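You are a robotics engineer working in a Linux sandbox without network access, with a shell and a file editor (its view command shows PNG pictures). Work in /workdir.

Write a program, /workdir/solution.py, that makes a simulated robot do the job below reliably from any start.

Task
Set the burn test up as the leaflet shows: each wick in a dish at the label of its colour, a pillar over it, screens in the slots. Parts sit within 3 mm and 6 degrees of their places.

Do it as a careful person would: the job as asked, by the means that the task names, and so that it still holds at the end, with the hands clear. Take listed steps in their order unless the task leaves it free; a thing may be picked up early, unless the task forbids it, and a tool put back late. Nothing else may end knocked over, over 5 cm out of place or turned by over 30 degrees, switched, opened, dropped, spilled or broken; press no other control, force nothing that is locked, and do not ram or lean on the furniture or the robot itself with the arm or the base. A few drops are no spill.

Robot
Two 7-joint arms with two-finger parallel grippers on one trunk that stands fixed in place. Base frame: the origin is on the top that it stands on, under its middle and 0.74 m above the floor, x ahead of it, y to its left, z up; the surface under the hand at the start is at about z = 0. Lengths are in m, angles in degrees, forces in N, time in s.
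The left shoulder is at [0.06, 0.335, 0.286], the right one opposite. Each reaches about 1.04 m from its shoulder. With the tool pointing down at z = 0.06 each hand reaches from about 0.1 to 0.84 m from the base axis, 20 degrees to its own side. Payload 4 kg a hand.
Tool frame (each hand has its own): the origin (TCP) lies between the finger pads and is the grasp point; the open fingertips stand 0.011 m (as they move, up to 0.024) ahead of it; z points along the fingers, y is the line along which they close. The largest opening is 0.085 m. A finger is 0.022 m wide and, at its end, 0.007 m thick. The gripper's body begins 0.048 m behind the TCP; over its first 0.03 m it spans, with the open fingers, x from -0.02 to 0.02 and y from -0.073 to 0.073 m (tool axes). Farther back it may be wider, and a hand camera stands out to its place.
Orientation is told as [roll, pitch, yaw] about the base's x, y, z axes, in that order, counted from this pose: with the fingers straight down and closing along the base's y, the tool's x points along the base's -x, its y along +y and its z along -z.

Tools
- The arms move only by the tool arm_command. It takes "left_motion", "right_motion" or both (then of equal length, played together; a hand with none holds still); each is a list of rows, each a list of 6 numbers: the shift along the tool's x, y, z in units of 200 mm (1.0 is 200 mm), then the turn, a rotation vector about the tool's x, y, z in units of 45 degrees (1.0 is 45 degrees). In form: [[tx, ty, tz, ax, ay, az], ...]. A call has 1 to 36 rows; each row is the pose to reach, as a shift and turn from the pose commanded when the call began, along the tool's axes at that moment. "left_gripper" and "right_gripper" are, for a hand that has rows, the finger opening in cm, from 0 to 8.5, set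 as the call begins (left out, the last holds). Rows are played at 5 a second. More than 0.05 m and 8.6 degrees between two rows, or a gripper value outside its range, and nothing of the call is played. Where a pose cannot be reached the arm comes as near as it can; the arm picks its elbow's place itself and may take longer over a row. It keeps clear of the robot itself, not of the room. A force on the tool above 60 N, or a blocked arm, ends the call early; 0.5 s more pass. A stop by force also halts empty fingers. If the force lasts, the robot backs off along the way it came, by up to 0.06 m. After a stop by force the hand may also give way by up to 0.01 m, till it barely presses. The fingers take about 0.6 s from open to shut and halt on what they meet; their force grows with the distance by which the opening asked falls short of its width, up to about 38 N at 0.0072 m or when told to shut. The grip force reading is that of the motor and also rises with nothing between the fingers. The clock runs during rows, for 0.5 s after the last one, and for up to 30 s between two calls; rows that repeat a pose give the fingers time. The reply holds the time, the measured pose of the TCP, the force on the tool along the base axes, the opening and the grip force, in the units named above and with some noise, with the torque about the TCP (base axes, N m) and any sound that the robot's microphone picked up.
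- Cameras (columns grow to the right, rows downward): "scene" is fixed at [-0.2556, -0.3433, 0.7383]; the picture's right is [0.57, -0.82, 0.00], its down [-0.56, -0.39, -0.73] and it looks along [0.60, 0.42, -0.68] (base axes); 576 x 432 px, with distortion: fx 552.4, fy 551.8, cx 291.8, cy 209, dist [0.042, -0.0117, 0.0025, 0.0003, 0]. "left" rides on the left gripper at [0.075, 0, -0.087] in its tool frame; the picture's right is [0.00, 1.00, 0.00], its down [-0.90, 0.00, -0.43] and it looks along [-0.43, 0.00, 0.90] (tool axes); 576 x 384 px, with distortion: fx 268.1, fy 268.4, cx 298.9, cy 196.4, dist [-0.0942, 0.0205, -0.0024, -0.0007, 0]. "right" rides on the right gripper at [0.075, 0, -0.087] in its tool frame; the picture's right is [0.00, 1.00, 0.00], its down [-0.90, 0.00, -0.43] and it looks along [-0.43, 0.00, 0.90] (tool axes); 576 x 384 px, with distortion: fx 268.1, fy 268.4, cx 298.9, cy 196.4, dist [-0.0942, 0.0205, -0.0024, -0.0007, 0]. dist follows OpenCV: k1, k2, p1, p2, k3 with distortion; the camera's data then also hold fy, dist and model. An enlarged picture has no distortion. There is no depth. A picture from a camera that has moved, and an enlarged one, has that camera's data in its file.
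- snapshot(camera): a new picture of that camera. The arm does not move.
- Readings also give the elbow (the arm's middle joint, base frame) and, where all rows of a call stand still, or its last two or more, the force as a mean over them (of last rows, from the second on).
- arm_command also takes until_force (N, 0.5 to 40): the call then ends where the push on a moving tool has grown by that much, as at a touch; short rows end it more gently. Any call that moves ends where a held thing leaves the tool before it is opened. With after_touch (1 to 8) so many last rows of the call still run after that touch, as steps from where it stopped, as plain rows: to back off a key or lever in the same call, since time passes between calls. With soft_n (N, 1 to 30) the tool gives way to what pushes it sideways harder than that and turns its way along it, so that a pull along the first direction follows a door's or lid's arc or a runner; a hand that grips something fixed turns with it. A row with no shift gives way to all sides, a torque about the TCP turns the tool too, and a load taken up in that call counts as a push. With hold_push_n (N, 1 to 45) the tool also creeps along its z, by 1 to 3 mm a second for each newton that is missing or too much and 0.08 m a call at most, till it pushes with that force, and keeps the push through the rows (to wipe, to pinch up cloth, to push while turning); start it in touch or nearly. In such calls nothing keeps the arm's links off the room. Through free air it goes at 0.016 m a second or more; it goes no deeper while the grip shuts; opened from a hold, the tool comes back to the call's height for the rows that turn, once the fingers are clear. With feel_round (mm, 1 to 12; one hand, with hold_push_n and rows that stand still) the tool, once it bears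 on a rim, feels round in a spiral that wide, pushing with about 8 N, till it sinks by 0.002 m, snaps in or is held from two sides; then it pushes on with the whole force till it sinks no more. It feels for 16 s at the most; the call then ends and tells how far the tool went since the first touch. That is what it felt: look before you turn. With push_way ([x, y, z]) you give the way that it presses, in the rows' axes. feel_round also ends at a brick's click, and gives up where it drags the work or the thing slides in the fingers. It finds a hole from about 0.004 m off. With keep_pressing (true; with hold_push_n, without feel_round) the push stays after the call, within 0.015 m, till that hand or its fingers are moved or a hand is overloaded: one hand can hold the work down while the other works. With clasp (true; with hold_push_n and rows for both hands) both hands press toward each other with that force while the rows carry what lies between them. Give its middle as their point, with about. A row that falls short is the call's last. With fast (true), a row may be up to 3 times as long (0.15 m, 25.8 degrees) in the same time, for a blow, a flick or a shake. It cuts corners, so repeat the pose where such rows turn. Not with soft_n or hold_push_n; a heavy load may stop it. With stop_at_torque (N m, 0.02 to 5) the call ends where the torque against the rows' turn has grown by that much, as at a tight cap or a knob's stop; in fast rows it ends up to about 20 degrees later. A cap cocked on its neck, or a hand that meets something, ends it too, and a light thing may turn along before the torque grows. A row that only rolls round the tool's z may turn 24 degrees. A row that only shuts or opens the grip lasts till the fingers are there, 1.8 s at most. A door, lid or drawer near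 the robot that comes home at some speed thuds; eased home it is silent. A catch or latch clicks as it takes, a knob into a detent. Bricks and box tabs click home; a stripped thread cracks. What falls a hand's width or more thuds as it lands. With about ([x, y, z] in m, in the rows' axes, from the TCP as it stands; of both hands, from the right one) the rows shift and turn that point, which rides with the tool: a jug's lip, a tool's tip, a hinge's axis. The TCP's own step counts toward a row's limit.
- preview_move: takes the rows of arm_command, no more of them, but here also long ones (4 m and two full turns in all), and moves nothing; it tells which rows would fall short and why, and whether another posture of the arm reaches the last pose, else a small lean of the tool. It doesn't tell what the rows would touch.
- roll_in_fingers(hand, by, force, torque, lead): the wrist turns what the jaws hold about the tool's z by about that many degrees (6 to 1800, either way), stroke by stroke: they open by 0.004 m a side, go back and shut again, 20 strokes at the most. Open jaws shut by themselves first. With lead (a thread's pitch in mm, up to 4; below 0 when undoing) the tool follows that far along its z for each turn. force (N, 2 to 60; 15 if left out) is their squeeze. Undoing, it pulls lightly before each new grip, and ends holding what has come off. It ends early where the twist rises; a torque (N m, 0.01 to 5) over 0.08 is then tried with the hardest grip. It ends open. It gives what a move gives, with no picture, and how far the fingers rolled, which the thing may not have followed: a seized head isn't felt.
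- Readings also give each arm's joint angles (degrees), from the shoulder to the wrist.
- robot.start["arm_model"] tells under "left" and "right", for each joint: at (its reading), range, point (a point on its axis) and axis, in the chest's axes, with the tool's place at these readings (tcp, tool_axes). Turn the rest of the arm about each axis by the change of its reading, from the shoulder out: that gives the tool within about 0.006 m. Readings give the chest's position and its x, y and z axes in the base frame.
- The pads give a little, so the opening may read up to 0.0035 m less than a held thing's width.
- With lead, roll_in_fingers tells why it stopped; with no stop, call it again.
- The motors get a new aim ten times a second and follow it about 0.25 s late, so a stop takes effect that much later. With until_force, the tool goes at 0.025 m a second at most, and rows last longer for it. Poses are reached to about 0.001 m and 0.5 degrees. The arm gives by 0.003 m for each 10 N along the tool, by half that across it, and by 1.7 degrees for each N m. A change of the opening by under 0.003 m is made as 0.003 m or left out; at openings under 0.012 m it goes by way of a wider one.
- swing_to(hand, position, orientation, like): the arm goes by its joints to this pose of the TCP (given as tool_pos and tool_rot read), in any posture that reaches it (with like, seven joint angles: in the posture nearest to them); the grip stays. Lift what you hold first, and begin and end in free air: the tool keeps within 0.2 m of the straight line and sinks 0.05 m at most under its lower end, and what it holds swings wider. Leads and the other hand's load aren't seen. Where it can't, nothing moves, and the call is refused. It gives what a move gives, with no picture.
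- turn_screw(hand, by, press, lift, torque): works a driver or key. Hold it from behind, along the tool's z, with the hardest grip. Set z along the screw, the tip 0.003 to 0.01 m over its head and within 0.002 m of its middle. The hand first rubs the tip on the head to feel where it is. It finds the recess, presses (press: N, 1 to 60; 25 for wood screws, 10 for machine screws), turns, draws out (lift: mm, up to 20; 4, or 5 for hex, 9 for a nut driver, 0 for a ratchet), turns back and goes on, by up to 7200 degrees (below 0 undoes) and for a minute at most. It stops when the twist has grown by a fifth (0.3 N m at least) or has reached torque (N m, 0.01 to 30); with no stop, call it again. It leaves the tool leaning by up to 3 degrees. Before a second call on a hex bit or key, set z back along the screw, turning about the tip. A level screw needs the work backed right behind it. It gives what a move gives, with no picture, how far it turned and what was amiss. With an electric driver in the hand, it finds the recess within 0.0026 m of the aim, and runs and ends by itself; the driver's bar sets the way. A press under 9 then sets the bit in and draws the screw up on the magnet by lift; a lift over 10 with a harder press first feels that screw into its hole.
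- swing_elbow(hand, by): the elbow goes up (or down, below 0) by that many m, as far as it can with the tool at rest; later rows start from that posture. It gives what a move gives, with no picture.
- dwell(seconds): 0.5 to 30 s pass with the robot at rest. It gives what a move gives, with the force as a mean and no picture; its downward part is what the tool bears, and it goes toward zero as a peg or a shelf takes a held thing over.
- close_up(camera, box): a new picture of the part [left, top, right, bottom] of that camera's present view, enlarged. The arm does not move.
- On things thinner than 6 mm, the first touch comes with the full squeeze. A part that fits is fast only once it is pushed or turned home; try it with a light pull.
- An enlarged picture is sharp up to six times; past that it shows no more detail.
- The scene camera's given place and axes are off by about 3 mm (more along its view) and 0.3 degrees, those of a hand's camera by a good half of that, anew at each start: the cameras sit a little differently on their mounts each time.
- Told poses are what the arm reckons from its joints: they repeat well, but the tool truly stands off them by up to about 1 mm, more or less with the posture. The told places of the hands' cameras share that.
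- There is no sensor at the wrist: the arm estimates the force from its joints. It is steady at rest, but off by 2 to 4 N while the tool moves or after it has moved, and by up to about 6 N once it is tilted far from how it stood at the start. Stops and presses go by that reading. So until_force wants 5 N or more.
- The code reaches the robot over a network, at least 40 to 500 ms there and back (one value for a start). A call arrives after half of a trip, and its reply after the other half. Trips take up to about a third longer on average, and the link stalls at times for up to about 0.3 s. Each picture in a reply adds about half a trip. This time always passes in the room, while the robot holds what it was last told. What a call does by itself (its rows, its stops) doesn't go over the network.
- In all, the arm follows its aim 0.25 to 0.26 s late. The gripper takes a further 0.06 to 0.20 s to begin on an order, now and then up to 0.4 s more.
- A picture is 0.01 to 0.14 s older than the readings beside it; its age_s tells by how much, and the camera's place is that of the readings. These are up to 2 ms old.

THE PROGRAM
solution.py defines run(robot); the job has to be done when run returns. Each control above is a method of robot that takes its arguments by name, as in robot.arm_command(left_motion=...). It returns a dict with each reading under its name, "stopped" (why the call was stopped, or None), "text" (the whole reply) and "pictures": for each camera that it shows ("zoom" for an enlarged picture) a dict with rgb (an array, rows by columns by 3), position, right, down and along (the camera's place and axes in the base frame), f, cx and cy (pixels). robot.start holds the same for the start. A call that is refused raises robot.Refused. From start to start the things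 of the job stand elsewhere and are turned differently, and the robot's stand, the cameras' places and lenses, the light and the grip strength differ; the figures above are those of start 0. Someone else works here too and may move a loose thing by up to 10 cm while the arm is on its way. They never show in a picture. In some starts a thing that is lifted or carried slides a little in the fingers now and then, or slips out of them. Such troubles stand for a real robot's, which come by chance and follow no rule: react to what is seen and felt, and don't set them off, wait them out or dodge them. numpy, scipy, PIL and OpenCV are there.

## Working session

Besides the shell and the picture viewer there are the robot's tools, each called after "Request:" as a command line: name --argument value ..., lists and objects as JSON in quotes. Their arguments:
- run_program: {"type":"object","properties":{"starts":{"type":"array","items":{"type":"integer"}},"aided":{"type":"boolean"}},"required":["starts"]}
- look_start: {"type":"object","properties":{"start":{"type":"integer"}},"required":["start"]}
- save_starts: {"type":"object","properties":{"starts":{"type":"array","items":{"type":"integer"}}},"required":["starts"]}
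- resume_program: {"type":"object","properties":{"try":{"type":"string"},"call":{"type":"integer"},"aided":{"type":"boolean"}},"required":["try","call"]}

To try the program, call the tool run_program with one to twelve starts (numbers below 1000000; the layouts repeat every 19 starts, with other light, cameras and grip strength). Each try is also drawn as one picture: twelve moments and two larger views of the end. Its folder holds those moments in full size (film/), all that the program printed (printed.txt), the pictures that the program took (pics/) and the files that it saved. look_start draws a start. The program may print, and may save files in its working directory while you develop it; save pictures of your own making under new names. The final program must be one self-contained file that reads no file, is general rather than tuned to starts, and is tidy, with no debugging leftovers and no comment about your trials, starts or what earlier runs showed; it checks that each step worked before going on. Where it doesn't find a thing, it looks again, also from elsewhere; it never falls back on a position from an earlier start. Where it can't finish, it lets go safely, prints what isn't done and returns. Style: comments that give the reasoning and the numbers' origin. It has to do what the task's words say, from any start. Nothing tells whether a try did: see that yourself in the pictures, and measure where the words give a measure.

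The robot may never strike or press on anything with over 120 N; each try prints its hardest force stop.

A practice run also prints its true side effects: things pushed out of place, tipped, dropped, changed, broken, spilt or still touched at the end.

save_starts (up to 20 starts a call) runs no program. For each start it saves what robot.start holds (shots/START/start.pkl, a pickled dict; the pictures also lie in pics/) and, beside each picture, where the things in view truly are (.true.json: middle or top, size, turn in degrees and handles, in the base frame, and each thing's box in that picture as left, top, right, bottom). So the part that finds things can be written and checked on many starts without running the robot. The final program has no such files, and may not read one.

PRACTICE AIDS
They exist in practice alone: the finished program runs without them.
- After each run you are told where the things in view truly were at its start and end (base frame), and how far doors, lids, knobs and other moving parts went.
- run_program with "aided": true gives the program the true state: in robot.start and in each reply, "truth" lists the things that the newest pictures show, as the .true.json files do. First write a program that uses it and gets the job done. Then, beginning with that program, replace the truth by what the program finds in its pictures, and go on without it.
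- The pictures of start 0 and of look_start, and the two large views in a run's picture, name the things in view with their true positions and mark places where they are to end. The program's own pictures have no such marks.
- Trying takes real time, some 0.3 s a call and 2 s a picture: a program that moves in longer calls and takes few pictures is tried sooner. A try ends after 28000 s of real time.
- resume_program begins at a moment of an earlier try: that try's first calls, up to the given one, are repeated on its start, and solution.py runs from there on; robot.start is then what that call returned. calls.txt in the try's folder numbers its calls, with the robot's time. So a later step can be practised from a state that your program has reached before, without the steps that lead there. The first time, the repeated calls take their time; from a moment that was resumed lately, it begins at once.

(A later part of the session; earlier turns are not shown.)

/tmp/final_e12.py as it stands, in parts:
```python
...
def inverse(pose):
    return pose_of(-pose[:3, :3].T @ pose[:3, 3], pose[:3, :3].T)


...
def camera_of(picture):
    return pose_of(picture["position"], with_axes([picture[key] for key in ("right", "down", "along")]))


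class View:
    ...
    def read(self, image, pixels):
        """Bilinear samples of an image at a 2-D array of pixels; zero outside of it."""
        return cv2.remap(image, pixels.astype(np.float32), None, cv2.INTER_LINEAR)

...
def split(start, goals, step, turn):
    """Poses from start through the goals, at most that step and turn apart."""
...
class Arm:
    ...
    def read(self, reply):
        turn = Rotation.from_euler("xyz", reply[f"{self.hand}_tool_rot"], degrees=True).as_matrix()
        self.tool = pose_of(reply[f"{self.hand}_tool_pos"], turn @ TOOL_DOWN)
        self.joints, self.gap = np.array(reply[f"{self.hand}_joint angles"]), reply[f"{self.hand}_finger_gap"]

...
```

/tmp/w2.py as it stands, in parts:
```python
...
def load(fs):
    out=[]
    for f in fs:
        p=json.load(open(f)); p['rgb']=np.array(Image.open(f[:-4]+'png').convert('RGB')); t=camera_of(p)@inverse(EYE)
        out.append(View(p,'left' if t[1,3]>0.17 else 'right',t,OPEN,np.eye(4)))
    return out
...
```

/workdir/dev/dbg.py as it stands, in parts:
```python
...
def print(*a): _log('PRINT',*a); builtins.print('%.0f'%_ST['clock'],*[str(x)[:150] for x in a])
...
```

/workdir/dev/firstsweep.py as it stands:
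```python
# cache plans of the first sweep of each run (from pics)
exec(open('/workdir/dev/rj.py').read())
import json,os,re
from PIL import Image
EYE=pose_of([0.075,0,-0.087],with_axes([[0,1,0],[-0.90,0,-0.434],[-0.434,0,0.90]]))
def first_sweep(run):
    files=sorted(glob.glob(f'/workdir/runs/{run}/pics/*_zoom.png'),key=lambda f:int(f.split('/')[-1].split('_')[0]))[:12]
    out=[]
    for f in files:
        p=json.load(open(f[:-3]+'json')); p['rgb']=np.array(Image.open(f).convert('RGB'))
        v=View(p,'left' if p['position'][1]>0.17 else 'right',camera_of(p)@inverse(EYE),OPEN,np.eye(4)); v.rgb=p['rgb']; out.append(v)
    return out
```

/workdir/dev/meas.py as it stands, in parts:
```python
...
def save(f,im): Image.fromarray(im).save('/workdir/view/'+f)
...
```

Request:
run_program --starts '[219,220,221,222,223,224,225,226,227,228,229,230]'

```text
start 219: the program ran to its end; ended at 859 s after 386 calls; force stops 0; side effects: none; picture: runs/048_start219/film.png
truly, at the start (base frame, m): burn test slab middle [0.266, 0.184, 0.012], turned 20.0 degrees; drip dish middle [0.156, 0.375, 0.019], turned 134.0 degrees; red test wick middle [0.111, 0.483, 0.005], turned 54.0 degrees; test pillar middle [0.073, -0.099, 0.026], turned 62.0 degrees; drip dish middle [0.266, 0.417, 0.019], turned -7.0 degrees; green test wick middle [0.198, 0.506, 0.043], turned -94.0 degrees; test pillar middle [0.16, -0.14, 0.035], turned -90.0 degrees; drip dish middle [0.374, 0.405, 0.019], turned -121.0 degrees; blue test wick middle [0.36, 0.55, 0.005], turned 2.0 degrees; test pillar middle [0.218, -0.095, 0.035], turned -90.0 degrees; draught screen middle [0.284, -0.095, 0.057], turned -90.0 degrees; draught screen middle [0.349, -0.095, 0.057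], turned -90.0 degrees; burn test leaflet middle [0.533, 0.131, 0.133], turned -90.0 degrees; screen board middle [0.25, -0.095, 0.014], turned -90.0 degrees; green t-shirt middle [0.244, -0.343, 0.036], its own corners (two of the hem, then the upper outer ends) [[0.164, -0.34, 0.003], [0.239, -0.321, 0.002], [0.262, -0.443, 0.001], [0.184, -0.272, 0.003]], the middle of its top edge [0.337, -0.397, 0.002], 18% lying open; dish board middle [0.271, 0.431, 0.005], turned -96.0 degrees
truly, at the end (base frame, m): burn test slab middle [0.266, 0.184, 0.012], turned 20.0 degrees; drip dish middle [0.17, 0.156, 0.025], turned -176.0 degrees; test pillar middle [0.265, 0.192, 0.048], turned 111.0 degrees; drip dish middle [0.264, 0.192, 0.025], turned -62.0 degrees; green test wick middle [0.265, 0.192, 0.053], turned -180.0 degrees; test pillar middle [0.359, 0.227, 0.048], turned -39.0 degrees; drip dish middle [0.357, 0.227, 0.025], turned -158.0 degrees; blue test wick middle [0.359, 0.227, 0.053], turned -64.0 degrees; test pillar middle [0.171, 0.157, 0.048], turned -25.0 degrees; draught screen middle [0.314, 0.206, 0.056], turned -70.0 degrees; draught screen middle [0.219, 0.171, 0.057], turned -70.0 degrees; green t-shirt middle [0.244, -0.343, 0.036], its own corners (two of the hem, then the upper outer ends) [[0.164, -0.34, 0.003], [0.239, -0.321, 0.002], [0.262, -0.443, 0.001], [0.184, -0.272, 0.003]], the middle of its top edge [0.337, -0.397, 0.002], 18% lying open; burn test leaflet middle [0.533, 0.131, 0.133], turned -90.0 degrees; dish board middle [0.271, 0.431, 0.005], turned -96.0 degrees; screen board middle [0.25, -0.095, 0.014], turned -90.0 degrees
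The burn test is set up.

start 220: the program ran to its end; ended at 816 s after 406 calls; force stops 0; side effects: none; picture: runs/048_start220/film.png
truly, at the start (base frame, m): burn test slab middle [0.345, 0.233, 0.012], turned -7.0 degrees; drip dish middle [0.257, 0.39, 0.019], turned -110.0 degrees; red test wick middle [0.239, 0.524, 0.043], turned 63.0 degrees; test pillar middle [0.136, -0.016, 0.026], turned 146.0 degrees; drip dish middle [0.331, 0.397, 0.019], turned 92.0 degrees; green test wick middle [0.285, 0.506, 0.043], turned 122.0 degrees; test pillar middle [0.232, -0.129, 0.035], turned 156.0 degrees; drip dish middle [0.424, 0.391, 0.019], turned -103.0 degrees; blue test wick middle [0.45, 0.529, 0.043], turned -21.0 degrees; test pillar middle [0.31, -0.074, 0.035], turned -88.0 degrees; draught screen middle [0.375, -0.072, 0.057], turned -88.0 degrees; draught screen middle [0.44, -0.07, 0.057], turned -88.0 degrees; screen board middle [0.342, -0.073, 0.014], turned -88.0 degrees; green t-shirt middle [0.344, -0.293, 0.036], its own corners (two of the hem, then the upper outer ends) [[0.264, -0.29, 0.003], [0.339, -0.271, 0.002], [0.362, -0.393, 0.001], [0.284, -0.222, 0.003]], the middle of its top edge [0.437, -0.347, 0.002], 18% lying open; burn test leaflet middle [0.617, 0.2, 0.133], turned -94.0 degrees; dish board middle [0.337, 0.453, 0.005], turned -91.0 degrees
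truly, at the end (base frame, m): burn test slab middle [0.345, 0.233, 0.012], turned -7.0 degrees; drip dish middle [0.247, 0.253, 0.025], turned -117.0 degrees; red test wick middle [0.247, 0.253, 0.053], turned -4.0 degrees; test pillar middle [0.346, 0.242, 0.048], turned 138.0 degrees; drip dish middle [0.346, 0.241, 0.025], turned 55.0 degrees; green test wick middle [0.347, 0.242, 0.053], turned 44.0 degrees; test pillar middle [0.446, 0.23, 0.048], turned -136.0 degrees; drip dish middle [0.445, 0.229, 0.025], turned -126.0 degrees; blue test wick middle [0.445, 0.23, 0.053], turned -63.0 degrees; test pillar middle [0.246, 0.254, 0.048], turned -51.0 degrees; draught screen middle [0.396, 0.231, 0.057], turned -97.0 degrees; draught screen middle [0.296, 0.243, 0.057], turned -97.0 degrees; green t-shirt middle [0.344, -0.293, 0.036], its own corners (two of the hem, then the upper outer ends) [[0.264, -0.29, 0.003], [0.339, -0.271, 0.002], [0.362, -0.393, 0.001], [0.284, -0.222, 0.003]], the middle of its top edge [0.437, -0.347, 0.002], 18% lying open; burn test leaflet middle [0.617, 0.2, 0.133], turned -94.0 degrees; dish board middle [0.337, 0.453, 0.005], turned -91.0 degrees; screen board middle [0.341, -0.073, 0.014], turned -88.0 degrees
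Trouble: the pillar is not where it was
The burn test is set up.

start 221: the program ran to its end; ended at 780 s after 379 calls; force stops 0; side effects: none; picture: runs/048_start221/film.png
truly, at the start (base frame, m): burn test slab middle [0.313, 0.108, 0.012], turned 92.0 degrees; drip dish middle [0.214, 0.344, 0.019], turned -172.0 degrees; red test wick middle [0.262, 0.485, 0.005], turned 1.0 degrees; test pillar middle [0.089, -0.098, 0.026], turned -116.0 degrees; drip dish middle [0.338, 0.322, 0.019], turned -86.0 degrees; green test wick middle [0.333, 0.407, 0.043], turned -86.0 degrees; test pillar middle [0.26, -0.19, 0.035], turned -90.0 degrees; drip dish middle [0.416, 0.355, 0.019], turned 85.0 degrees; blue test wick middle [0.399, 0.445, 0.043], turned 89.0 degrees; test pillar middle [0.318, -0.145, 0.035], turned -90.0 degrees; draught screen middle [0.384, -0.145, 0.057], turned -90.0 degrees; draught screen middle [0.449, -0.145, 0.057], turned -90.0 degrees; burn test leaflet middle [0.615, 0.183, 0.133], turned -87.0 degrees; green t-shirt middle [0.344, -0.393, 0.036], its own corners (two of the hem, then the upper outer ends) [[0.264, -0.39, 0.003], [0.339, -0.371, 0.002], [0.362, -0.493, 0.001], [0.284, -0.322, 0.003]], the middle of its top edge [0.437, -0.447, 0.002], 18% lying open; screen board middle [0.35, -0.145, 0.014], turned -90.0 degrees; dish board middle [0.336, 0.362, 0.005], turned -86.0 degrees
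truly, at the end (base frame, m): burn test slab middle [0.313, 0.108, 0.012], turned 92.0 degrees; drip dish middle [0.306, 0.107, 0.025], turned -98.0 degrees; test pillar middle [0.311, 0.006, 0.048], turned -84.0 degrees; drip dish middle [0.302, 0.207, 0.025], turned -85.0 degrees; green test wick middle [0.307, 0.106, 0.053], turned -157.0 degrees; test pillar middle [0.304, 0.207, 0.048], turned 3.0 degrees; drip dish middle [0.309, 0.007, 0.025], turned 24.0 degrees; blue test wick middle [0.304, 0.207, 0.053], turned 41.0 degrees; test pillar middle [0.307, 0.106, 0.048], turned -103.0 degrees; draught screen middle [0.307, 0.16, 0.056], turned -178.0 degrees; draught screen middle [0.311, 0.057, 0.057], turned -178.0 degrees; green t-shirt middle [0.344, -0.393, 0.036], its own corners (two of the hem, then the upper outer ends) [[0.264, -0.39, 0.003], [0.339, -0.371, 0.002], [0.362, -0.493, 0.001], [0.284, -0.322, 0.003]], the middle of its top edge [0.437, -0.447, 0.002], 18% lying open; screen board middle [0.349, -0.145, 0.014], turned -90.0 degrees; burn test leaflet middle [0.615, 0.183, 0.133], turned -87.0 degrees; dish board middle [0.336, 0.362, 0.005], turned -86.0 degrees
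The burn test is set up.

start 222: the program ran to its end; ended at 717 s after 375 calls; force stops 0; side effects: none; picture: runs/048_start222/film.png
truly, at the start (base frame, m): burn test slab middle [0.314, 0.212, 0.012], turned 174.0 degrees; drip dish middle [0.265, 0.425, 0.019], turned -90.0 degrees; red test wick middle [0.186, 0.501, 0.005], turned 82.0 degrees; test pillar middle [0.147, -0.045, 0.026], turned 60.0 degrees; drip dish middle [0.35, 0.425, 0.019], turned -90.0 degrees; green test wick middle [0.338, 0.591, 0.005], turned -5.0 degrees; test pillar middle [0.26, -0.09, 0.035], turned -90.0 degrees; drip dish middle [0.484, 0.44, 0.016], turned 152.0 degrees; blue test wick middle [0.47, 0.535, 0.043], turned -16.0 degrees; test pillar middle [0.318, -0.045, 0.035], turned -90.0 degrees; draught screen middle [0.384, -0.045, 0.057], turned -90.0 degrees; draught screen middle [0.449, -0.045, 0.057], turned -90.0 degrees; dish board middle [0.35, 0.465, 0.005], turned -90.0 degrees; screen board middle [0.35, -0.045, 0.014], turned -90.0 degrees; burn test leaflet middle [0.628, 0.156, 0.133], turned -91.0 degrees; green t-shirt middle [0.344, -0.293, 0.036], its own corners (two of the hem, then the upper outer ends) [[0.264, -0.29, 0.003], [0.339, -0.271, 0.002], [0.362, -0.393, 0.001], [0.284, -0.222, 0.003]], the middle of its top edge [0.437, -0.347, 0.002], 18% lying open
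truly, at the end (base frame, m): burn test slab middle [0.314, 0.212, 0.012], turned 174.0 degrees; drip dish middle [0.214, 0.214, 0.025], turned -36.0 degrees; test pillar middle [0.414, 0.191, 0.048], turned 99.0 degrees; drip dish middle [0.313, 0.203, 0.025], turned -130.0 degrees; green test wick middle [0.314, 0.203, 0.053], turned 170.0 degrees; test pillar middle [0.214, 0.214, 0.048], turned -66.0 degrees; drip dish middle [0.413, 0.193, 0.025], turned 125.0 degrees; blue test wick middle [0.214, 0.213, 0.053], turned -82.0 degrees; test pillar middle [0.314, 0.204, 0.048], turned -51.0 degrees; draught screen middle [0.262, 0.214, 0.056], turned -96.0 degrees; draught screen middle [0.364, 0.203, 0.057], turned -96.0 degrees; green t-shirt middle [0.344, -0.293, 0.036], its own corners (two of the hem, then the upper outer ends) [[0.264, -0.29, 0.003], [0.339, -0.271, 0.002], [0.362, -0.393, 0.001], [0.284, -0.222, 0.003]], the middle of its top edge [0.437, -0.347, 0.002], 18% lying open; burn test leaflet middle [0.628, 0.156, 0.133], turned -91.0 degrees; screen board middle [0.349, -0.045, 0.014], turned -90.0 degrees; dish board middle [0.35, 0.465, 0.005], turned -90.0 degrees
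The burn test is set up.

start 223: the program ran to its end; ended at 673 s after 360 calls; force stops 0; side effects: none; picture: runs/048_start223/film.png
truly, at the start (base frame, m): burn test slab middle [0.316, 0.161, 0.012], turned -20.0 degrees; drip dish middle [0.254, 0.393, 0.019], turned -131.0 degrees; red test wick middle [0.281, 0.484, 0.043], turned 91.0 degrees; test pillar middle [0.186, -0.088, 0.026], turned 15.0 degrees; drip dish middle [0.337, 0.375, 0.019], turned -91.0 degrees; green test wick middle [0.372, 0.436, 0.043], turned -163.0 degrees; test pillar middle [0.183, -0.146, 0.019], turned -91.0 degrees; drip dish middle [0.473, 0.367, 0.016], turned -63.0 degrees; blue test wick middle [0.43, 0.476, 0.043], turned 98.0 degrees; test pillar middle [0.318, -0.095, 0.035], turned -90.0 degrees; draught screen middle [0.384, -0.095, 0.057], turned -90.0 degrees; draught screen middle [0.449, -0.095, 0.057], turned -90.0 degrees; burn test leaflet middle [0.625, 0.17, 0.133], turned -89.0 degrees; dish board middle [0.338, 0.415, 0.005], turned -91.0 degrees; screen board middle [0.35, -0.095, 0.014], turned -90.0 degrees; green t-shirt middle [0.344, -0.343, 0.036], its own corners (two of the hem, then the upper outer ends) [[0.264, -0.34, 0.003], [0.34, -0.321, 0.002], [0.362, -0.443, 0.001], [0.285, -0.272, 0.003]], the middle of its top edge [0.438, -0.396, 0.002], 18% lying open
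truly, at the end (base frame, m): burn test slab middle [0.316, 0.161, 0.012], turned -20.0 degrees; drip dish middle [0.225, 0.203, 0.025], turned -135.0 degrees; test pillar middle [0.414, 0.135, 0.048], turned 55.0 degrees; drip dish middle [0.319, 0.169, 0.025], turned -142.0 degrees; green test wick middle [0.32, 0.169, 0.053], turned 148.0 degrees; test pillar middle [0.225, 0.203, 0.048], turned -122.0 degrees; drip dish middle [0.413, 0.135, 0.025], turned -66.0 degrees; blue test wick middle [0.414, 0.135, 0.053], turned 30.0 degrees; test pillar middle [0.32, 0.169, 0.048], turned -94.0 degrees; draught screen middle [0.365, 0.148, 0.057], turned -110.0 degrees; draught screen middle [0.271, 0.182, 0.057], turned -110.0 degrees; green t-shirt middle [0.344, -0.343, 0.036], its own corners (two of the hem, then the upper outer ends) [[0.264, -0.34, 0.003], [0.34, -0.321, 0.002], [0.362, -0.443, 0.001], [0.285, -0.272, 0.003]], the middle of its top edge [0.438, -0.396, 0.002], 18% lying open; burn test leaflet middle [0.625, 0.17, 0.133], turned -89.0 degrees; dish board middle [0.338, 0.415, 0.005], turned -91.0 degrees; screen board middle [0.349, -0.095, 0.014], turned -90.0 degrees
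The burn test is set up.

start 224: the program ran to its end; ended at 887 s after 462 calls; force stops 0; side effects: none; picture: runs/048_start224/film.png
truly, at the start (base frame, m): burn test slab middle [0.252, 0.214, 0.012], turned -68.0 degrees; drip dish middle [0.269, 0.435, 0.019], turned -93.0 degrees; test pillar middle [0.185, -0.055, 0.019], turned -94.0 degrees; drip dish middle [0.354, 0.431, 0.019], turned -93.0 degrees; green test wick middle [0.402, 0.6, 0.005], turned 178.0 degrees; test pillar middle [0.256, -0.126, 0.035], turned -93.0 degrees; drip dish middle [0.467, 0.45, 0.019], turned 5.0 degrees; blue test wick middle [0.464, 0.514, 0.043], turned -72.0 degrees; test pillar middle [0.316, -0.084, 0.035], turned -93.0 degrees; draught screen middle [0.381, -0.087, 0.057], turned -93.0 degrees; draught screen middle [0.446, -0.09, 0.057], turned -93.0 degrees; burn test leaflet middle [0.613, 0.19, 0.133], turned -91.0 degrees; screen board middle [0.348, -0.085, 0.014], turned -93.0 degrees; green t-shirt middle [0.344, -0.293, 0.036], its own corners (two of the hem, then the upper outer ends) [[0.264, -0.29, 0.003], [0.339, -0.271, 0.002], [0.362, -0.393, 0.001], [0.285, -0.222, 0.003]], the middle of its top edge [0.438, -0.346, 0.002], 18% lying open; dish board middle [0.356, 0.471, 0.005], turned -93.0 degrees
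truly, at the end (base frame, m): burn test slab middle [0.252, 0.214, 0.012], turned -68.0 degrees; drip dish middle [0.26, 0.217, 0.025], turned -40.0 degrees; test pillar middle [0.222, 0.311, 0.048], turned -49.0 degrees; drip dish middle [0.222, 0.31, 0.025], turned -82.0 degrees; green test wick middle [0.26, 0.218, 0.053], turned -79.0 degrees; test pillar middle [0.297, 0.126, 0.048], turned -71.0 degrees; drip dish middle [0.298, 0.125, 0.025], turned -92.0 degrees; blue test wick middle [0.297, 0.125, 0.053], turned -152.0 degrees; test pillar middle [0.26, 0.217, 0.048], turned -40.0 degrees; draught screen middle [0.237, 0.262, 0.057], turned -158.0 degrees; draught screen middle [0.275, 0.168, 0.057], turned -158.0 degrees; green t-shirt middle [0.344, -0.293, 0.036], its own corners (two of the hem, then the upper outer ends) [[0.264, -0.29, 0.003], [0.339, -0.271, 0.002], [0.362, -0.393, 0.001], [0.285, -0.222, 0.003]], the middle of its top edge [0.438, -0.346, 0.002], 18% lying open; screen board middle [0.347, -0.086, 0.014], turned -93.0 degrees; dish board middle [0.356, 0.471, 0.005], turned -93.0 degrees; burn test leaflet middle [0.613, 0.19, 0.133], turned -91.0 degrees
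A dish is askew.
A dish is askew.
Trouble: the dish is not where it was
The burn test is set up.

start 225: the program ran to its end; ended at 1206 s after 604 calls; force stops 0; side effects: none; picture: runs/048_start225/film.png
truly, at the start (base frame, m): burn test slab middle [0.337, 0.202, 0.012], turned 170.0 degrees; drip dish middle [0.247, 0.323, 0.016], turned -87.0 degrees; red test wick middle [0.276, 0.43, 0.043], turned -54.0 degrees; test pillar middle [0.15, -0.062, 0.026], turned 108.0 degrees; drip dish middle [0.349, 0.354, 0.019], turned -52.0 degrees; green test wick middle [0.344, 0.486, 0.043], turned -177.0 degrees; test pillar middle [0.178, -0.167, 0.019], turned -95.0 degrees; drip dish middle [0.444, 0.397, 0.019], turned 171.0 degrees; blue test wick middle [0.468, 0.454, 0.043], turned -36.0 degrees; test pillar middle [0.316, -0.114, 0.035], turned -92.0 degrees; draught screen middle [0.382, -0.117, 0.057], turned -92.0 degrees; draught screen middle [0.447, -0.119, 0.057], turned -92.0 degrees; burn test leaflet middle [0.603, 0.195, 0.133], turned -89.0 degrees; dish board middle [0.35, 0.415, 0.005], turned -90.0 degrees; green t-shirt middle [0.344, -0.343, 0.036], its own corners (two of the hem, then the upper outer ends) [[0.264, -0.34, 0.003], [0.34, -0.321, 0.002], [0.362, -0.443, 0.001], [0.285, -0.272, 0.003]], the middle of its top edge [0.438, -0.396, 0.002], 18% lying open; screen board middle [0.348, -0.115, 0.014], turned -92.0 degrees
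truly, at the end (base frame, m): burn test slab middle [0.337, 0.203, 0.012], turned 170.0 degrees; drip dish middle [0.238, 0.211, 0.025], turned -96.0 degrees; test pillar middle [0.436, 0.178, 0.048], turned 158.0 degrees; drip dish middle [0.336, 0.195, 0.025], turned -46.0 degrees; green test wick middle [0.337, 0.195, 0.053], turned 133.0 degrees; test pillar middle [0.238, 0.211, 0.048], turned 144.0 degrees; drip dish middle [0.434, 0.178, 0.025], turned 132.0 degrees; blue test wick middle [0.238, 0.211, 0.053], turned -92.0 degrees; test pillar middle [0.337, 0.195, 0.048], turned -87.0 degrees; draught screen middle [0.387, 0.19, 0.057], turned -100.0 degrees; draught screen middle [0.288, 0.206, 0.057], turned -100.0 degrees; green t-shirt middle [0.344, -0.343, 0.036], its own corners (two of the hem, then the upper outer ends) [[0.264, -0.34, 0.003], [0.34, -0.321, 0.002], [0.362, -0.443, 0.001], [0.285, -0.272, 0.003]], the middle of its top edge [0.438, -0.396, 0.002], 18% lying open; burn test leaflet middle [0.603, 0.195, 0.133], turned -89.0 degrees; dish board middle [0.35, 0.415, 0.005], turned -90.0 degrees; screen board middle [0.349, -0.116, 0.014], turned -92.0 degrees
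Trouble: the left arm was stopped: stopped in row 11 (left hand): the held thing left the tool; the commanded pose is now the measured one
Trouble: the left arm was stopped: stopped in row 5 (left hand): the held thing left the tool; the commanded pose is now the measured one
Trouble: there is no free way to move a wick
A red wick is askew.
The burn test is set up.

start 226: the program ran to its end; ended at 2674 s after 1135 calls; force stops 0; side effects: bt pillar0 on the floor; picture: runs/048_start226/film.png
truly, at the start (base frame, m): burn test slab middle [0.259, 0.163, 0.012], turned 168.0 degrees; drip dish middle [0.207, 0.434, 0.019], turned 174.0 degrees; red test wick middle [0.258, 0.488, 0.043], turned -81.0 degrees; test pillar middle [0.128, 0.001, 0.019], turned 85.0 degrees; drip dish middle [0.302, 0.405, 0.019], turned -97.0 degrees; green test wick middle [0.323, 0.456, 0.043], turned -118.0 degrees; test pillar middle [0.236, -0.097, 0.035], turned -121.0 degrees; drip dish middle [0.381, 0.377, 0.019], turned 28.0 degrees; blue test wick middle [0.406, 0.44, 0.043], turned -133.0 degrees; test pillar middle [0.265, -0.027, 0.035], turned -89.0 degrees; draught screen middle [0.331, -0.026, 0.057], turned -89.0 degrees; draught screen middle [0.396, -0.024, 0.057], turned -89.0 degrees; burn test leaflet middle [0.579, 0.184, 0.133], turned -90.0 degrees; screen board middle [0.297, -0.027, 0.014], turned -89.0 degrees; dish board middle [0.307, 0.445, 0.005], turned -97.0 degrees; green t-shirt middle [0.294, -0.293, 0.036], its own corners (two of the hem, then the upper outer ends) [[0.214, -0.29, 0.003], [0.289, -0.271, 0.002], [0.312, -0.393, 0.001], [0.234, -0.222, 0.003]], the middle of its top edge [0.387, -0.347, 0.002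], 18% lying open
truly, at the end (base frame, m): burn test slab middle [0.259, 0.163, 0.012], turned 168.0 degrees; drip dish middle [0.16, 0.175, 0.025], turned -131.0 degrees; red test wick middle [0.356, 0.134, 0.053], turned -136.0 degrees; drip dish middle [0.257, 0.155, 0.025], turned -49.0 degrees; green test wick middle [0.258, 0.155, 0.053], turned 158.0 degrees; test pillar middle [0.258, 0.154, 0.048], turned -101.0 degrees; drip dish middle [0.355, 0.134, 0.025], turned -30.0 degrees; blue test wick middle [0.16, 0.175, 0.053], turned 145.0 degrees; test pillar middle [0.356, 0.134, 0.048], turned -101.0 degrees; draught screen middle [0.331, -0.026, 0.057], turned -89.0 degrees; draught screen middle [0.396, -0.024, 0.057], turned -89.0 degrees; green t-shirt middle [0.294, -0.293, 0.036], its own corners (two of the hem, then the upper outer ends) [[0.214, -0.29, 0.003], [0.289, -0.271, 0.002], [0.312, -0.393, 0.001], [0.234, -0.222, 0.003]], the middle of its top edge [0.387, -0.347, 0.002], 18% lying open; screen board middle [0.297, -0.027, 0.014], turned -89.0 degrees; burn test leaflet middle [0.579, 0.184, 0.133], turned -90.0 degrees; dish board middle [0.307, 0.445, 0.005], turned -97.0 degrees
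Trouble: the right arm was stopped: stopped in row 14 (right hand): the held thing left the tool; the commanded pose is now the measured one
Trouble: the right arm was stopped: stopped in row 4 (right hand): the held thing left the tool; the commanded pose is now the measured one
Trouble: a pillar is not in sight
Trouble: a pillar is not in sight
Trouble: a pillar is not in sight
Trouble: a pillar is not in sight
Trouble: a pillar is not in sight
Trouble: a pillar is not in sight
Trouble: a pillar is not in sight
Trouble: a pillar is not in sight
Trouble: a pillar is not in sight
Trouble: a pillar is not in sight
Trouble: a pillar is not in sight
Trouble: a pillar is not in sight
Not done: pillar, screen, screen

start 227: the program ran to its end; ended at 994 s after 491 calls; force stops 0; side effects: none; picture: runs/048_start227/film.png
truly, at the start (base frame, m): burn test slab middle [0.236, 0.119, 0.012], turned -125.0 degrees; drip dish middle [0.219, 0.33, 0.016], turned -2.0 degrees; red test wick middle [0.275, 0.392, 0.043], turned -104.0 degrees; test pillar middle [0.256, -0.12, 0.035], turned -88.0 degrees; drip dish middle [0.35, 0.325, 0.019], turned -90.0 degrees; green test wick middle [0.416, 0.419, 0.043], turned -1.0 degrees; test pillar middle [0.177, -0.222, 0.019], turned -88.0 degrees; drip dish middle [0.435, 0.325, 0.019], turned -90.0 degrees; blue test wick middle [0.514, 0.442, 0.005], turned -87.0 degrees; test pillar middle [0.291, -0.183, 0.035], turned -120.0 degrees; draught screen middle [0.381, -0.159, 0.057], turned -88.0 degrees; draught screen middle [0.446, -0.157, 0.057], turned -88.0 degrees; burn test leaflet middle [0.606, 0.155, 0.133], turned -86.0 degrees; green t-shirt middle [0.344, -0.393, 0.036], its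 own corners (two of the hem, then the upper outer ends) [[0.264, -0.39, 0.003], [0.339, -0.371, 0.002], [0.362, -0.493, 0.001], [0.284, -0.322, 0.003]], the middle of its top edge [0.437, -0.447, 0.002], 18% lying open; screen board middle [0.347, -0.161, 0.014], turned -88.0 degrees; dish board middle [0.35, 0.365, 0.005], turned -90.0 degrees
truly, at the end (base frame, m): burn test slab middle [0.236, 0.119, 0.012], turned -125.0 degrees; drip dish middle [0.243, 0.115, 0.025], turned 68.0 degrees; red test wick middle [0.299, 0.197, 0.053], turned -150.0 degrees; test pillar middle [0.185, 0.032, 0.048], turned -92.0 degrees; drip dish middle [0.3, 0.197, 0.025], turned -78.0 degrees; green test wick middle [0.242, 0.114, 0.053], turned -73.0 degrees; test pillar middle [0.299, 0.196, 0.048], turned -174.0 degrees; drip dish middle [0.186, 0.032, 0.025], turned -110.0 degrees; blue test wick middle [0.185, 0.033, 0.053], turned 46.0 degrees; test pillar middle [0.243, 0.114, 0.048], turned -36.0 degrees; draught screen middle [0.268, 0.158, 0.057], turned -34.0 degrees; draught screen middle [0.213, 0.078, 0.056], turned -35.0 degrees; yellow tea towel middle [0.332, 0.643, 0.021], its own corners [[0.427, 0.724, 0.001], [0.379, 0.636, 0.001], [0.384, 0.552, 0.001], [0.159, 0.699, 0.001]], 24% lying open; dish board middle [0.35, 0.365, 0.005], turned -90.0 degrees; burn test leaflet middle [0.606, 0.155, 0.133], turned -86.0 degrees; screen board middle [0.347, -0.161, 0.014], turned -87.0 degrees
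Trouble: the right arm finds no free way
Trouble: the right arm finds no free way
The burn test is set up.

start 228: the program ran to its end; ended at 1041 s after 429 calls; force stops 0; side effects: none; picture: runs/048_start228/film.png
truly, at the start (base frame, m): burn test slab middle [0.328, 0.17, 0.012], turned 177.0 degrees; drip dish middle [0.231, 0.321, 0.018], turned 84.0 degrees; red test wick middle [0.258, 0.494, 0.034], turned -123.0 degrees; test pillar middle [0.167, -0.122, 0.026], turned 101.0 degrees; drip dish middle [0.358, 0.323, 0.019], turned -77.0 degrees; green test wick middle [0.283, 0.426, 0.043], turned 118.0 degrees; test pillar middle [0.179, -0.195, 0.019], turned 84.0 degrees; drip dish middle [0.458, 0.316, 0.019], turned 89.0 degrees; blue test wick middle [0.378, 0.495, 0.008], turned 17.0 degrees; test pillar middle [0.318, -0.145, 0.035], turned -90.0 degrees; draught screen middle [0.384, -0.145, 0.057], turned -90.0 degrees; draught screen middle [0.449, -0.145, 0.057], turned -90.0 degrees; burn test leaflet middle [0.62, 0.099, 0.133], turned -92.0 degrees; green t-shirt middle [0.344, -0.393, 0.036], its own corners (two of the hem, then the upper outer ends) [[0.264, -0.39, 0.003], [0.34, -0.371, 0.002], [0.362, -0.493, 0.001], [0.285, -0.322, 0.003]], the middle of its top edge [0.438, -0.446, 0.002], 18% lying open; screen board middle [0.35, -0.145, 0.014], turned -90.0 degrees; dish board middle [0.349, 0.362, 0.005], turned -77.0 degrees
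truly, at the end (base frame, m): burn test slab middle [0.328, 0.17, 0.012], turned 177.0 degrees; drip dish middle [0.227, 0.167, 0.025], turned 142.0 degrees; red test wick middle [0.427, 0.156, 0.053], turned 178.0 degrees; test pillar middle [0.428, 0.156, 0.048], turned 158.0 degrees; drip dish middle [0.328, 0.162, 0.025], turned -79.0 degrees; green test wick middle [0.328, 0.161, 0.053], turned 55.0 degrees; test pillar middle [0.227, 0.166, 0.048], turned -3.0 degrees; drip dish middle [0.427, 0.157, 0.025], turned 68.0 degrees; blue test wick middle [0.227, 0.167, 0.053], turned -54.0 degrees; test pillar middle [0.328, 0.161, 0.048], turned -92.0 degrees; draught screen middle [0.375, 0.164, 0.056], turned -93.0 degrees; draught screen middle [0.275, 0.169, 0.056], turned -93.0 degrees; green t-shirt middle [0.344, -0.393, 0.036], its own corners (two of the hem, then the upper outer ends) [[0.264, -0.39, 0.003], [0.34, -0.371, 0.002], [0.362, -0.493, 0.001], [0.285, -0.322, 0.003]], the middle of its top edge [0.438, -0.446, 0.002], 18% lying open; dish board middle [0.349, 0.362, 0.005], turned -77.0 degrees; burn test leaflet middle [0.62, 0.099, 0.133], turned -92.0 degrees; screen board middle [0.349, -0.145, 0.014], turned -90.0 degrees
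Trouble: the right arm was stopped: stopped in row 4 (right hand): the held thing left the tool; the commanded pose is now the measured one
The burn test is set up.

start 229: the program ran to its end; ended at 883 s after 381 calls; force stops 0; side effects: none; picture: runs/048_start229/film.png
truly, at the start (base frame, m): burn test slab middle [0.327, 0.214, 0.012], turned -4.0 degrees; drip dish middle [0.213, 0.436, 0.018], turned -26.0 degrees; red test wick middle [0.242, 0.553, 0.043], turned 35.0 degrees; test pillar middle [0.106, -0.014, 0.026], turned 132.0 degrees; drip dish middle [0.352, 0.46, 0.019], turned -166.0 degrees; green test wick middle [0.289, 0.511, 0.043], turned -72.0 degrees; test pillar middle [0.182, -0.108, 0.019], turned -92.0 degrees; drip dish middle [0.42, 0.408, 0.019], turned -99.0 degrees; blue test wick middle [0.507, 0.455, 0.005], turned -71.0 degrees; test pillar middle [0.317, -0.045, 0.035], turned -91.0 degrees; draught screen middle [0.382, -0.046, 0.057], turned -91.0 degrees; draught screen middle [0.447, -0.047, 0.057], turned -91.0 degrees; screen board middle [0.349, -0.046, 0.014], turned -91.0 degrees; green t-shirt middle [0.344, -0.293, 0.036], its own corners (two of the hem, then the upper outer ends) [[0.264, -0.29, 0.003], [0.339, -0.271, 0.002], [0.362, -0.393, 0.001], [0.285, -0.222, 0.003]], the middle of its top edge [0.438, -0.346, 0.002], 18% lying open; burn test leaflet middle [0.617, 0.109, 0.133], turned -91.0 degrees; dish board middle [0.342, 0.461, 0.005], turned -99.0 degrees
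truly, at the end (base frame, m): burn test slab middle [0.327, 0.214, 0.012], turned -4.0 degrees; drip dish middle [0.228, 0.228, 0.025], turned -19.0 degrees; red test wick middle [0.227, 0.228, 0.053], turned -50.0 degrees; test pillar middle [0.329, 0.221, 0.048], turned 129.0 degrees; drip dish middle [0.328, 0.221, 0.025], turned 146.0 degrees; green test wick middle [0.329, 0.221, 0.053], turned -134.0 degrees; test pillar middle [0.227, 0.229, 0.048], turned 165.0 degrees; drip dish middle [0.427, 0.215, 0.025], turned -133.0 degrees; blue test wick middle [0.428, 0.215, 0.053], turned -47.0 degrees; test pillar middle [0.428, 0.214, 0.048], turned -79.0 degrees; draught screen middle [0.276, 0.221, 0.057], turned -94.0 degrees; draught screen middle [0.379, 0.215, 0.056], turned -94.0 degrees; green t-shirt middle [0.344, -0.293, 0.036], its own corners (two of the hem, then the upper outer ends) [[0.264, -0.29, 0.003], [0.339, -0.271, 0.002], [0.362, -0.393, 0.001], [0.285, -0.222, 0.003]], the middle of its top edge [0.438, -0.346, 0.002], 18% lying open; burn test leaflet middle [0.617, 0.109, 0.133], turned -91.0 degrees; dish board middle [0.342, 0.461, 0.005], turned -99.0 degrees; screen board middle [0.347, -0.046, 0.014], turned -91.0 degrees
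The burn test is set up.

start 230: the program ran to its end; ended at 1156 s after 548 calls; force stops 0; side effects: none; picture: runs/048_start230/film.png
truly, at the start (base frame, m): burn test slab middle [0.235, 0.026, 0.012], turned -10.0 degrees; drip dish middle [0.254, 0.324, 0.019], turned 130.0 degrees; red test wick middle [0.243, 0.442, 0.005], turned 31.0 degrees; test pillar middle [0.137, -0.151, 0.026], turned 150.0 degrees; drip dish middle [0.316, 0.235, 0.019], turned -93.0 degrees; green test wick middle [0.361, 0.406, 0.034], turned -166.0 degrees; test pillar middle [0.256, -0.242, 0.035], turned -90.0 degrees; drip dish middle [0.464, 0.253, 0.019], turned 97.0 degrees; blue test wick middle [0.457, 0.384, 0.043], turned 102.0 degrees; test pillar middle [0.314, -0.197, 0.035], turned -90.0 degrees; draught screen middle [0.38, -0.197, 0.057], turned -90.0 degrees; draught screen middle [0.445, -0.197, 0.057], turned -90.0 degrees; burn test leaflet middle [0.627, 0.051, 0.133], turned -90.0 degrees; green t-shirt middle [0.344, -0.443, 0.036], its own corners (two of the hem, then the upper outer ends) [[0.264, -0.44, 0.003], [0.339, -0.421, 0.002], [0.362, -0.543, 0.001], [0.284, -0.372, 0.003]], the middle of its top edge [0.437, -0.497, 0.002], 18% lying open; screen board middle [0.346, -0.197, 0.014], turned -90.0 degrees
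truly, at the end (base frame, m): burn test slab middle [0.235, 0.026, 0.012], turned -10.0 degrees; drip dish middle [0.138, 0.051, 0.025], turned 121.0 degrees; test pillar middle [0.337, 0.016, 0.048], turned -175.0 degrees; drip dish middle [0.237, 0.033, 0.025], turned -87.0 degrees; green test wick middle [0.237, 0.033, 0.053], turned 99.0 degrees; test pillar middle [0.138, 0.051, 0.048], turned -55.0 degrees; drip dish middle [0.335, 0.016, 0.025], turned 57.0 degrees; blue test wick middle [0.336, 0.016, 0.053], turned -64.0 degrees; test pillar middle [0.238, 0.033, 0.048], turned 35.0 degrees; draught screen middle [0.189, 0.038, 0.056], turned -100.0 degrees; draught screen middle [0.287, 0.02, 0.056], turned -100.0 degrees; yellow tea towel middle [0.332, 0.593, 0.021], its own corners [[0.427, 0.674, 0.001], [0.379, 0.586, 0.001], [0.384, 0.502, 0.001], [0.159, 0.649, 0.001]], 24% lying open; screen board middle [0.345, -0.197, 0.014], turned -90.0 degrees; dish board middle [0.344, 0.315, 0.005], turned -88.0 degrees
Trouble: the left arm was stopped: stopped in row 15 (left hand): the held thing left the tool; the commanded pose is now the measured one
Trouble: the right arm was stopped: stopped in row 5 (right hand): the held thing left the tool; the commanded pose is now the measured one
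Trouble: the pillar is not where it was
The burn test is set up.
```

```bash
cd /workdir
cmp solution.py /tmp/final_e12.py; ls runs/048_start226/film; grep -n -v close_up runs/048_start226/calls.txt | cut -d: -f2 | sed -n 130,260p | tr '\n' ';'
```

```text
00_0s.png
01_66s.png
02_130s.png
03_217s.png
04_355s.png
05_546s.png
06_840s.png
07_1187s.png
08_1481s.png
09_1856s.png
10_2172s.png
11_2674s.png
208 471.1 s swing_to;209 472.1 s arm_command;211 474.1 s arm_command;212 477.1 s arm_command;213 478.9 s arm_command;214 484.1 s arm_command;216 486.3 s arm_command;218 487.8 s arm_command;219 492.2 s arm_command;220 494.0 s arm_command;221 495.6 s arm_command;222 497.9 s arm_command;223 499.1 s arm_command;224 505.7 s swing_to;227 511.7 s swing_to;230 517.8 s swing_to;233 522.8 s swing_to;234 523.8 s arm_command;236 525.8 s arm_command;237 528.6 s arm_command;238 530.4 s arm_command;239 536.6 s arm_command;241 539.0 s arm_command;243 540.6 s arm_command;244 544.6 s arm_command;245 546.4 s arm_command;246 548.0 s arm_command;247 550.0 s arm_command;248 551.1 s arm_command;249 557.5 s swing_to;250 558.7 s arm_command;253 564.5 s swing_to;254 565.7 s arm_command;257 571.7 s swing_to;258 573.0 s arm_command;261 602.9 s swing_to;262 604.4 s arm_command;264 606.4 s arm_command;265 609.4 s arm_command;266 611.3 s arm_command;267 618.7 s arm_command;268 620.3 s arm_command;269 623.1 s arm_command;270 625.0 s arm_command;271 626.5 s arm_command;272 628.6 s arm_command;274 633.8 s arm_command;275 638.0 s swing_to;276 643.9 s swing_to;277 645.5 s arm_command;279 647.5 s arm_command;280 650.5 s arm_command;281 652.3 s arm_command;282 653.9 s arm_command;283 655.7 s arm_command;284 658.1 s arm_command;285 660.1 s arm_command;286 661.9 s arm_command;287 669.1 s swing_to;288 670.1 s arm_command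;290 672.7 s arm_command;292 675.6 s arm_command;294 677.7 s arm_command;296 680.2 s arm_command;298 683.0 s arm_command;300 686.2 s arm_command;301 687.2 s arm_command;302 689.5 s swing_to;303 690.5 s arm_command;305 693.2 s arm_command;307 695.4 s arm_command;309 697.5 s arm_command;311 700.1 s arm_command;313 703.0 s arm_command;315 706.2 s arm_command;316 739.1 s swing_to;318 741.2 s swing_to;320 743.3 s swing_to;322 748.1 s swing_to;324 750.6 s swing_to;326 756.2 s swing_to;327 759.5 s swing_to;329 761.4 s swing_to;331 763.8 s swing_to;333 796.6 s swing_to;334 805.5 s swing_to;342 813.9 s swing_to;350 822.3 s swing_to;358 831.4 s swing_to;359 832.6 s arm_command;361 834.6 s arm_command;362 837.6 s arm_command;363 839.6 s arm_command;364 843.9 s arm_command;366 846.7 s arm_command;368 848.3 s arm_command;369 856.3 s arm_command;370 858.1 s arm_command;371 859.7 s arm_command;372 861.7 s arm_command;373 863.0 s arm_command;374 869.4 s swing_to;377 875.4 s swing_to;380 881.4 s swing_to;383 886.6 s swing_to;384 887.8 s arm_command;386 889.8 s arm_command;387 892.6 s arm_command;388 894.9 s arm_command;389 900.9 s arm_command;391 902.7 s arm_command;393 904.3 s arm_command;394 912.3 s arm_command;395 914.5 s arm_command;396 916.2 s arm_command;397 918.0 s arm_command;398 919.3 s arm_command;399 926.5 s swing_to;402 932.6 s swing_to;405 938.7 s swing_to;408 941.5 s arm_command;409 945.3 s swing_to;410 946.3 s arm_command;412 948.9 s arm_command;414 951.2 s arm_command;416 953.2 s arm_command;418 955.9 s arm_command;420 958.0 s arm_command;422 959.7 s arm_command;423 960.7 s arm_command;424 963.4 s swing_to;
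```

View /workdir/runs/048_start226/film.png

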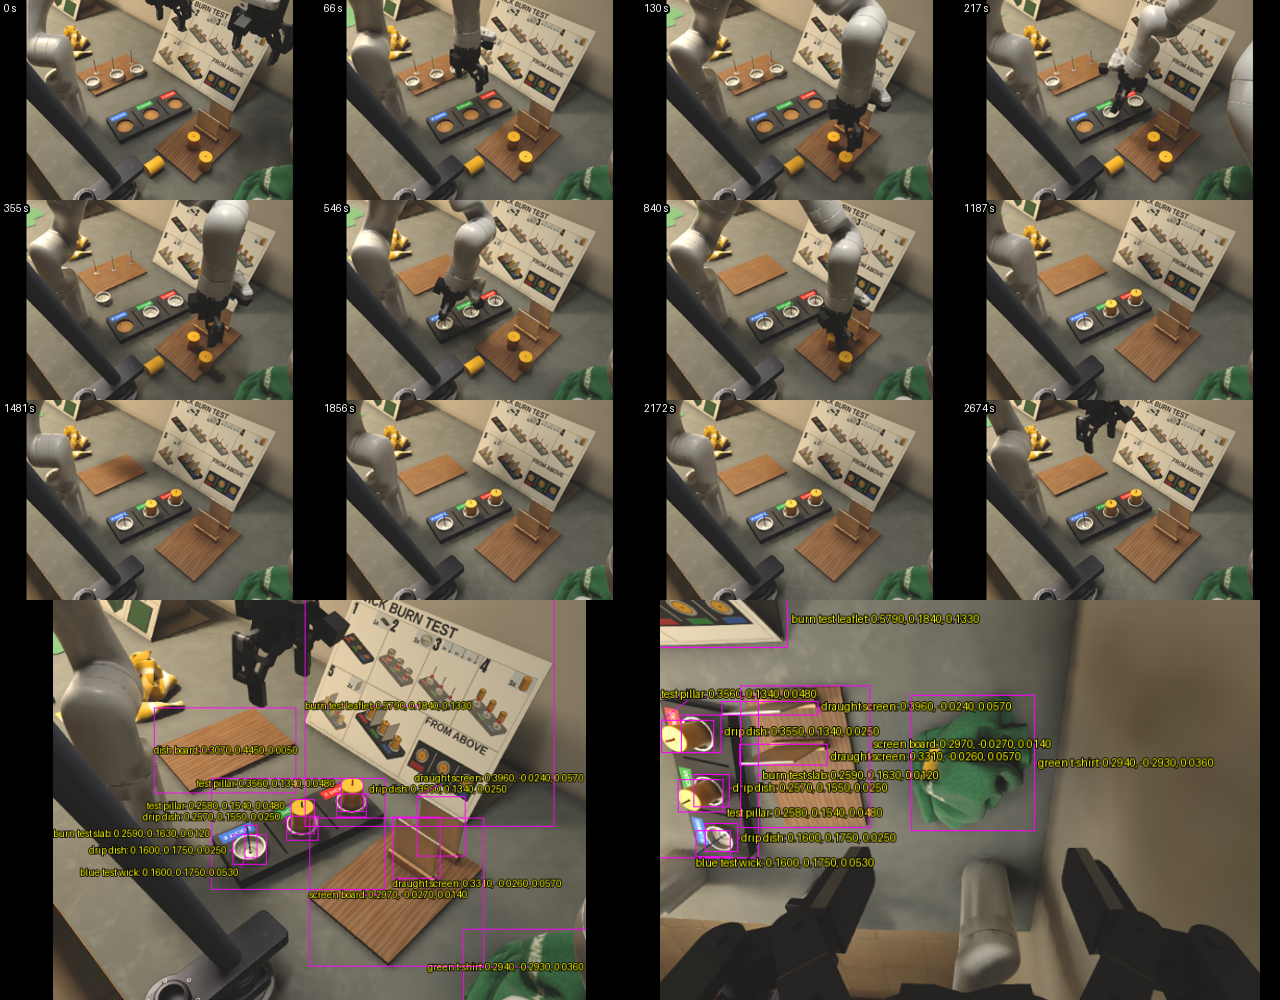

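```bash
cd /workdir; cat > /tmp/v226.py <<'E'
exec(open('/workdir/dev/firstsweep.py').read())
run='/workdir/runs/048_start226'
calls=[int(l.split()[0]) for l in open(run+'/calls.txt') if 'close_up' in l]
files=sorted(glob.glob(run+'/pics/*_zoom.png'),key=lambda f:int(f.split('/')[-1].split('_')[0]))
ims=[]
for c in (263,273,278,293,308,310):
    f=files[calls.index(c)]; p=json.load(open(f[:-3]+'json')); t=camera_of(p)@inverse(EYE)
    print(c,(t[:3,3]*1000).round(),t[:3,2].round(2),t[:3,0].round(2))
    ims.append(lab(cv2.resize(np.array(Image.open(f).convert('RGB')),(520,347)),str(c)))
save('a.png',np.vstack([np.hstack(ims[:3]),np.hstack(ims[3:])]))
E
python3 /tmp/v226.py; ls runs | grep -E "start(17|36|55|74|93|112|131|150|169|188)$"; grep -h "PLAN pillar" runs/0*_start{74,93,112,131}/log.txt | cut -c1-140 | head -30
```

```text
263 [143.  16.  79.] [-0.36 -0.21 -0.91] [ 0.93 -0.17 -0.33]
273 [272. 450.  88.] [-0.25 -0.33 -0.91] [-0.08  0.94 -0.32]
278 [268. 381.  73.] [-0.17  0.76 -0.63] [0.2  0.65 0.74]
293 [331.  79. 320.] [ 0. -0. -1.] [ 0.77 -0.64  0.  ]
308 [331. 260. 320.] [ 0. -0. -1.] [ 0.76 -0.64  0.  ]
310 [220. 299. 320.] [ 0. -0. -1.] [ 0.76 -0.64  0.  ]
009_start17
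017_start36
028_start74
029_start74
030_start74
031_start74
031_start93
033_start112
034_start131
042_start188
 423.6 PLAN pillar left lean 110 tilt 92 cost 1.5 [127.8   1.1  19.2] -> [254.  406.   28.8] STATION
 446.9 PLAN pillar left lean 60 tilt 88 cost 4.3 [125.9   0.6  19. ] -> [354.1 134.4  48. ] 
 514.8 PLAN pillar right lean 0 tilt 0 cost 0.2 [265.4 -27.1  35. ] -> [256.3 155.2  48. ] 
 568.7 PLAN pillar right lean 10 tilt 0 cost 0.4 [236.  -96.8  34.5] -> [158.5 176.1  48. ] 
 640.5 PLAN pillar right lean -140 tilt 178 cost 2.6 [353.8 134.3  50.6] -> [235.6 450.4  28.8] STATION
 635.4 PLAN pillar right lean -150 tilt 178 cost 3.4 [354.  134.4  50.5] -> [235.6 450.4  28.8] STATION
 752.8 PLAN pillar left lean 40 tilt 89 cost 4.4 [228.7 442.6  27.5] -> [256.3 155.2  48. ] 
 814.8 PLAN pillar left lean 0 tilt 0 cost 0.2 [236.  -96.8  34.6] -> [354.1 134.3  48. ] 
 867.2 PLAN pillar right lean 0 tilt 0 cost 0.2 [265.3 -27.1  35. ] -> [158.5 176.   48. ] 
 540.5 PLAN pillar left lean 110 tilt 92 cost 1.8 [127.6   1.   19.1] -> [262.4 415.6  28.8] STATION
 586.5 PLAN pillar right lean 50 tilt 89 cost 3.9 [263.4 417.1  28.2] -> [158.4 176.   48. ] 
 651.2 PLAN pillar left lean 0 tilt 0 cost 0.2 [235.5 -96.9  34.2] -> [354.  134.2  48. ] 
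 713.1 PLAN pillar right lean 0 tilt 0 cost 0.2 [265.  -27.2  35. ] -> [256.2 155.1  48. ] 
 406.9 PLAN pillar left lean 110 tilt 90 cost 1.4 [126.9   1.8  18.5] -> [252.  408.   28.8] STATION
 454.7 PLAN pillar left lean 40 tilt 91 cost 4.2 [252.3 408.4  28.1] -> [256.5 155.6  48. ] 
 516.9 PLAN pillar right lean -140 tilt 179 cost 3.1 [258.  155.6  50.9] -> [233.6 452.4  28.8] STATION
 625.7 PLAN pillar left lean 40 tilt 89 cost 4.2 [231.8 453.4  27.5] -> [256.5 155.6  48. ] 
 685.6 PLAN pillar left lean 0 tilt 0 cost 0.2 [235.7 -96.7  34.2] -> [354.3 134.8  48. ] 
 735.9 PLAN pillar right lean 0 tilt 0 cost 0.2 [265.4 -27.2  35. ] -> [158.7 176.4  48. ] 
 610.2 PLAN pillar left lean 110 tilt 90 cost 1.4 [126.8   2.   18.7] -> [256.  410.   28.8] STATION
 652.6 PLAN pillar right lean 50 tilt 89 cost 3.9 [255.2 410.4  28.1] -> [158.9 176.5  48. ] 
 710.4 PLAN pillar left lean 0 tilt 0 cost 0.3 [265.6 -27.4  35. ] -> [354.6 134.9  48. ] 
 766.9 PLAN pillar left lean 10 tilt 0 cost 0.5 [236.  -97.1  34. ] -> [256.8 155.7  48. ] 
 440.3 PLAN pillar left lean 110 tilt 89 cost 1.4 [127.6   0.8  18.2] -> [248.  434.   28.8] STATION
 571.1 PLAN pillar right lean 50 tilt 91 cost 3.9 [248.4 435.2  27.6] -> [160.  175.4  48. ] 
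 632.0 PLAN pillar left lean 0 tilt 0 cost 0.2 [235.6 -97.6  34.4] -> [355.7 133.8  48. ] 
 695.5 PLAN pillar right lean 0 tilt 0 cost 0.2 [265.1 -28.   35. ] -> [257.9 154.6  48. ] 
 772.8 PLAN pillar right lean 0 tilt 0 cost 0.2 [208.8  12.8  35. ] -> [257.9 154.6  48. ] 
```

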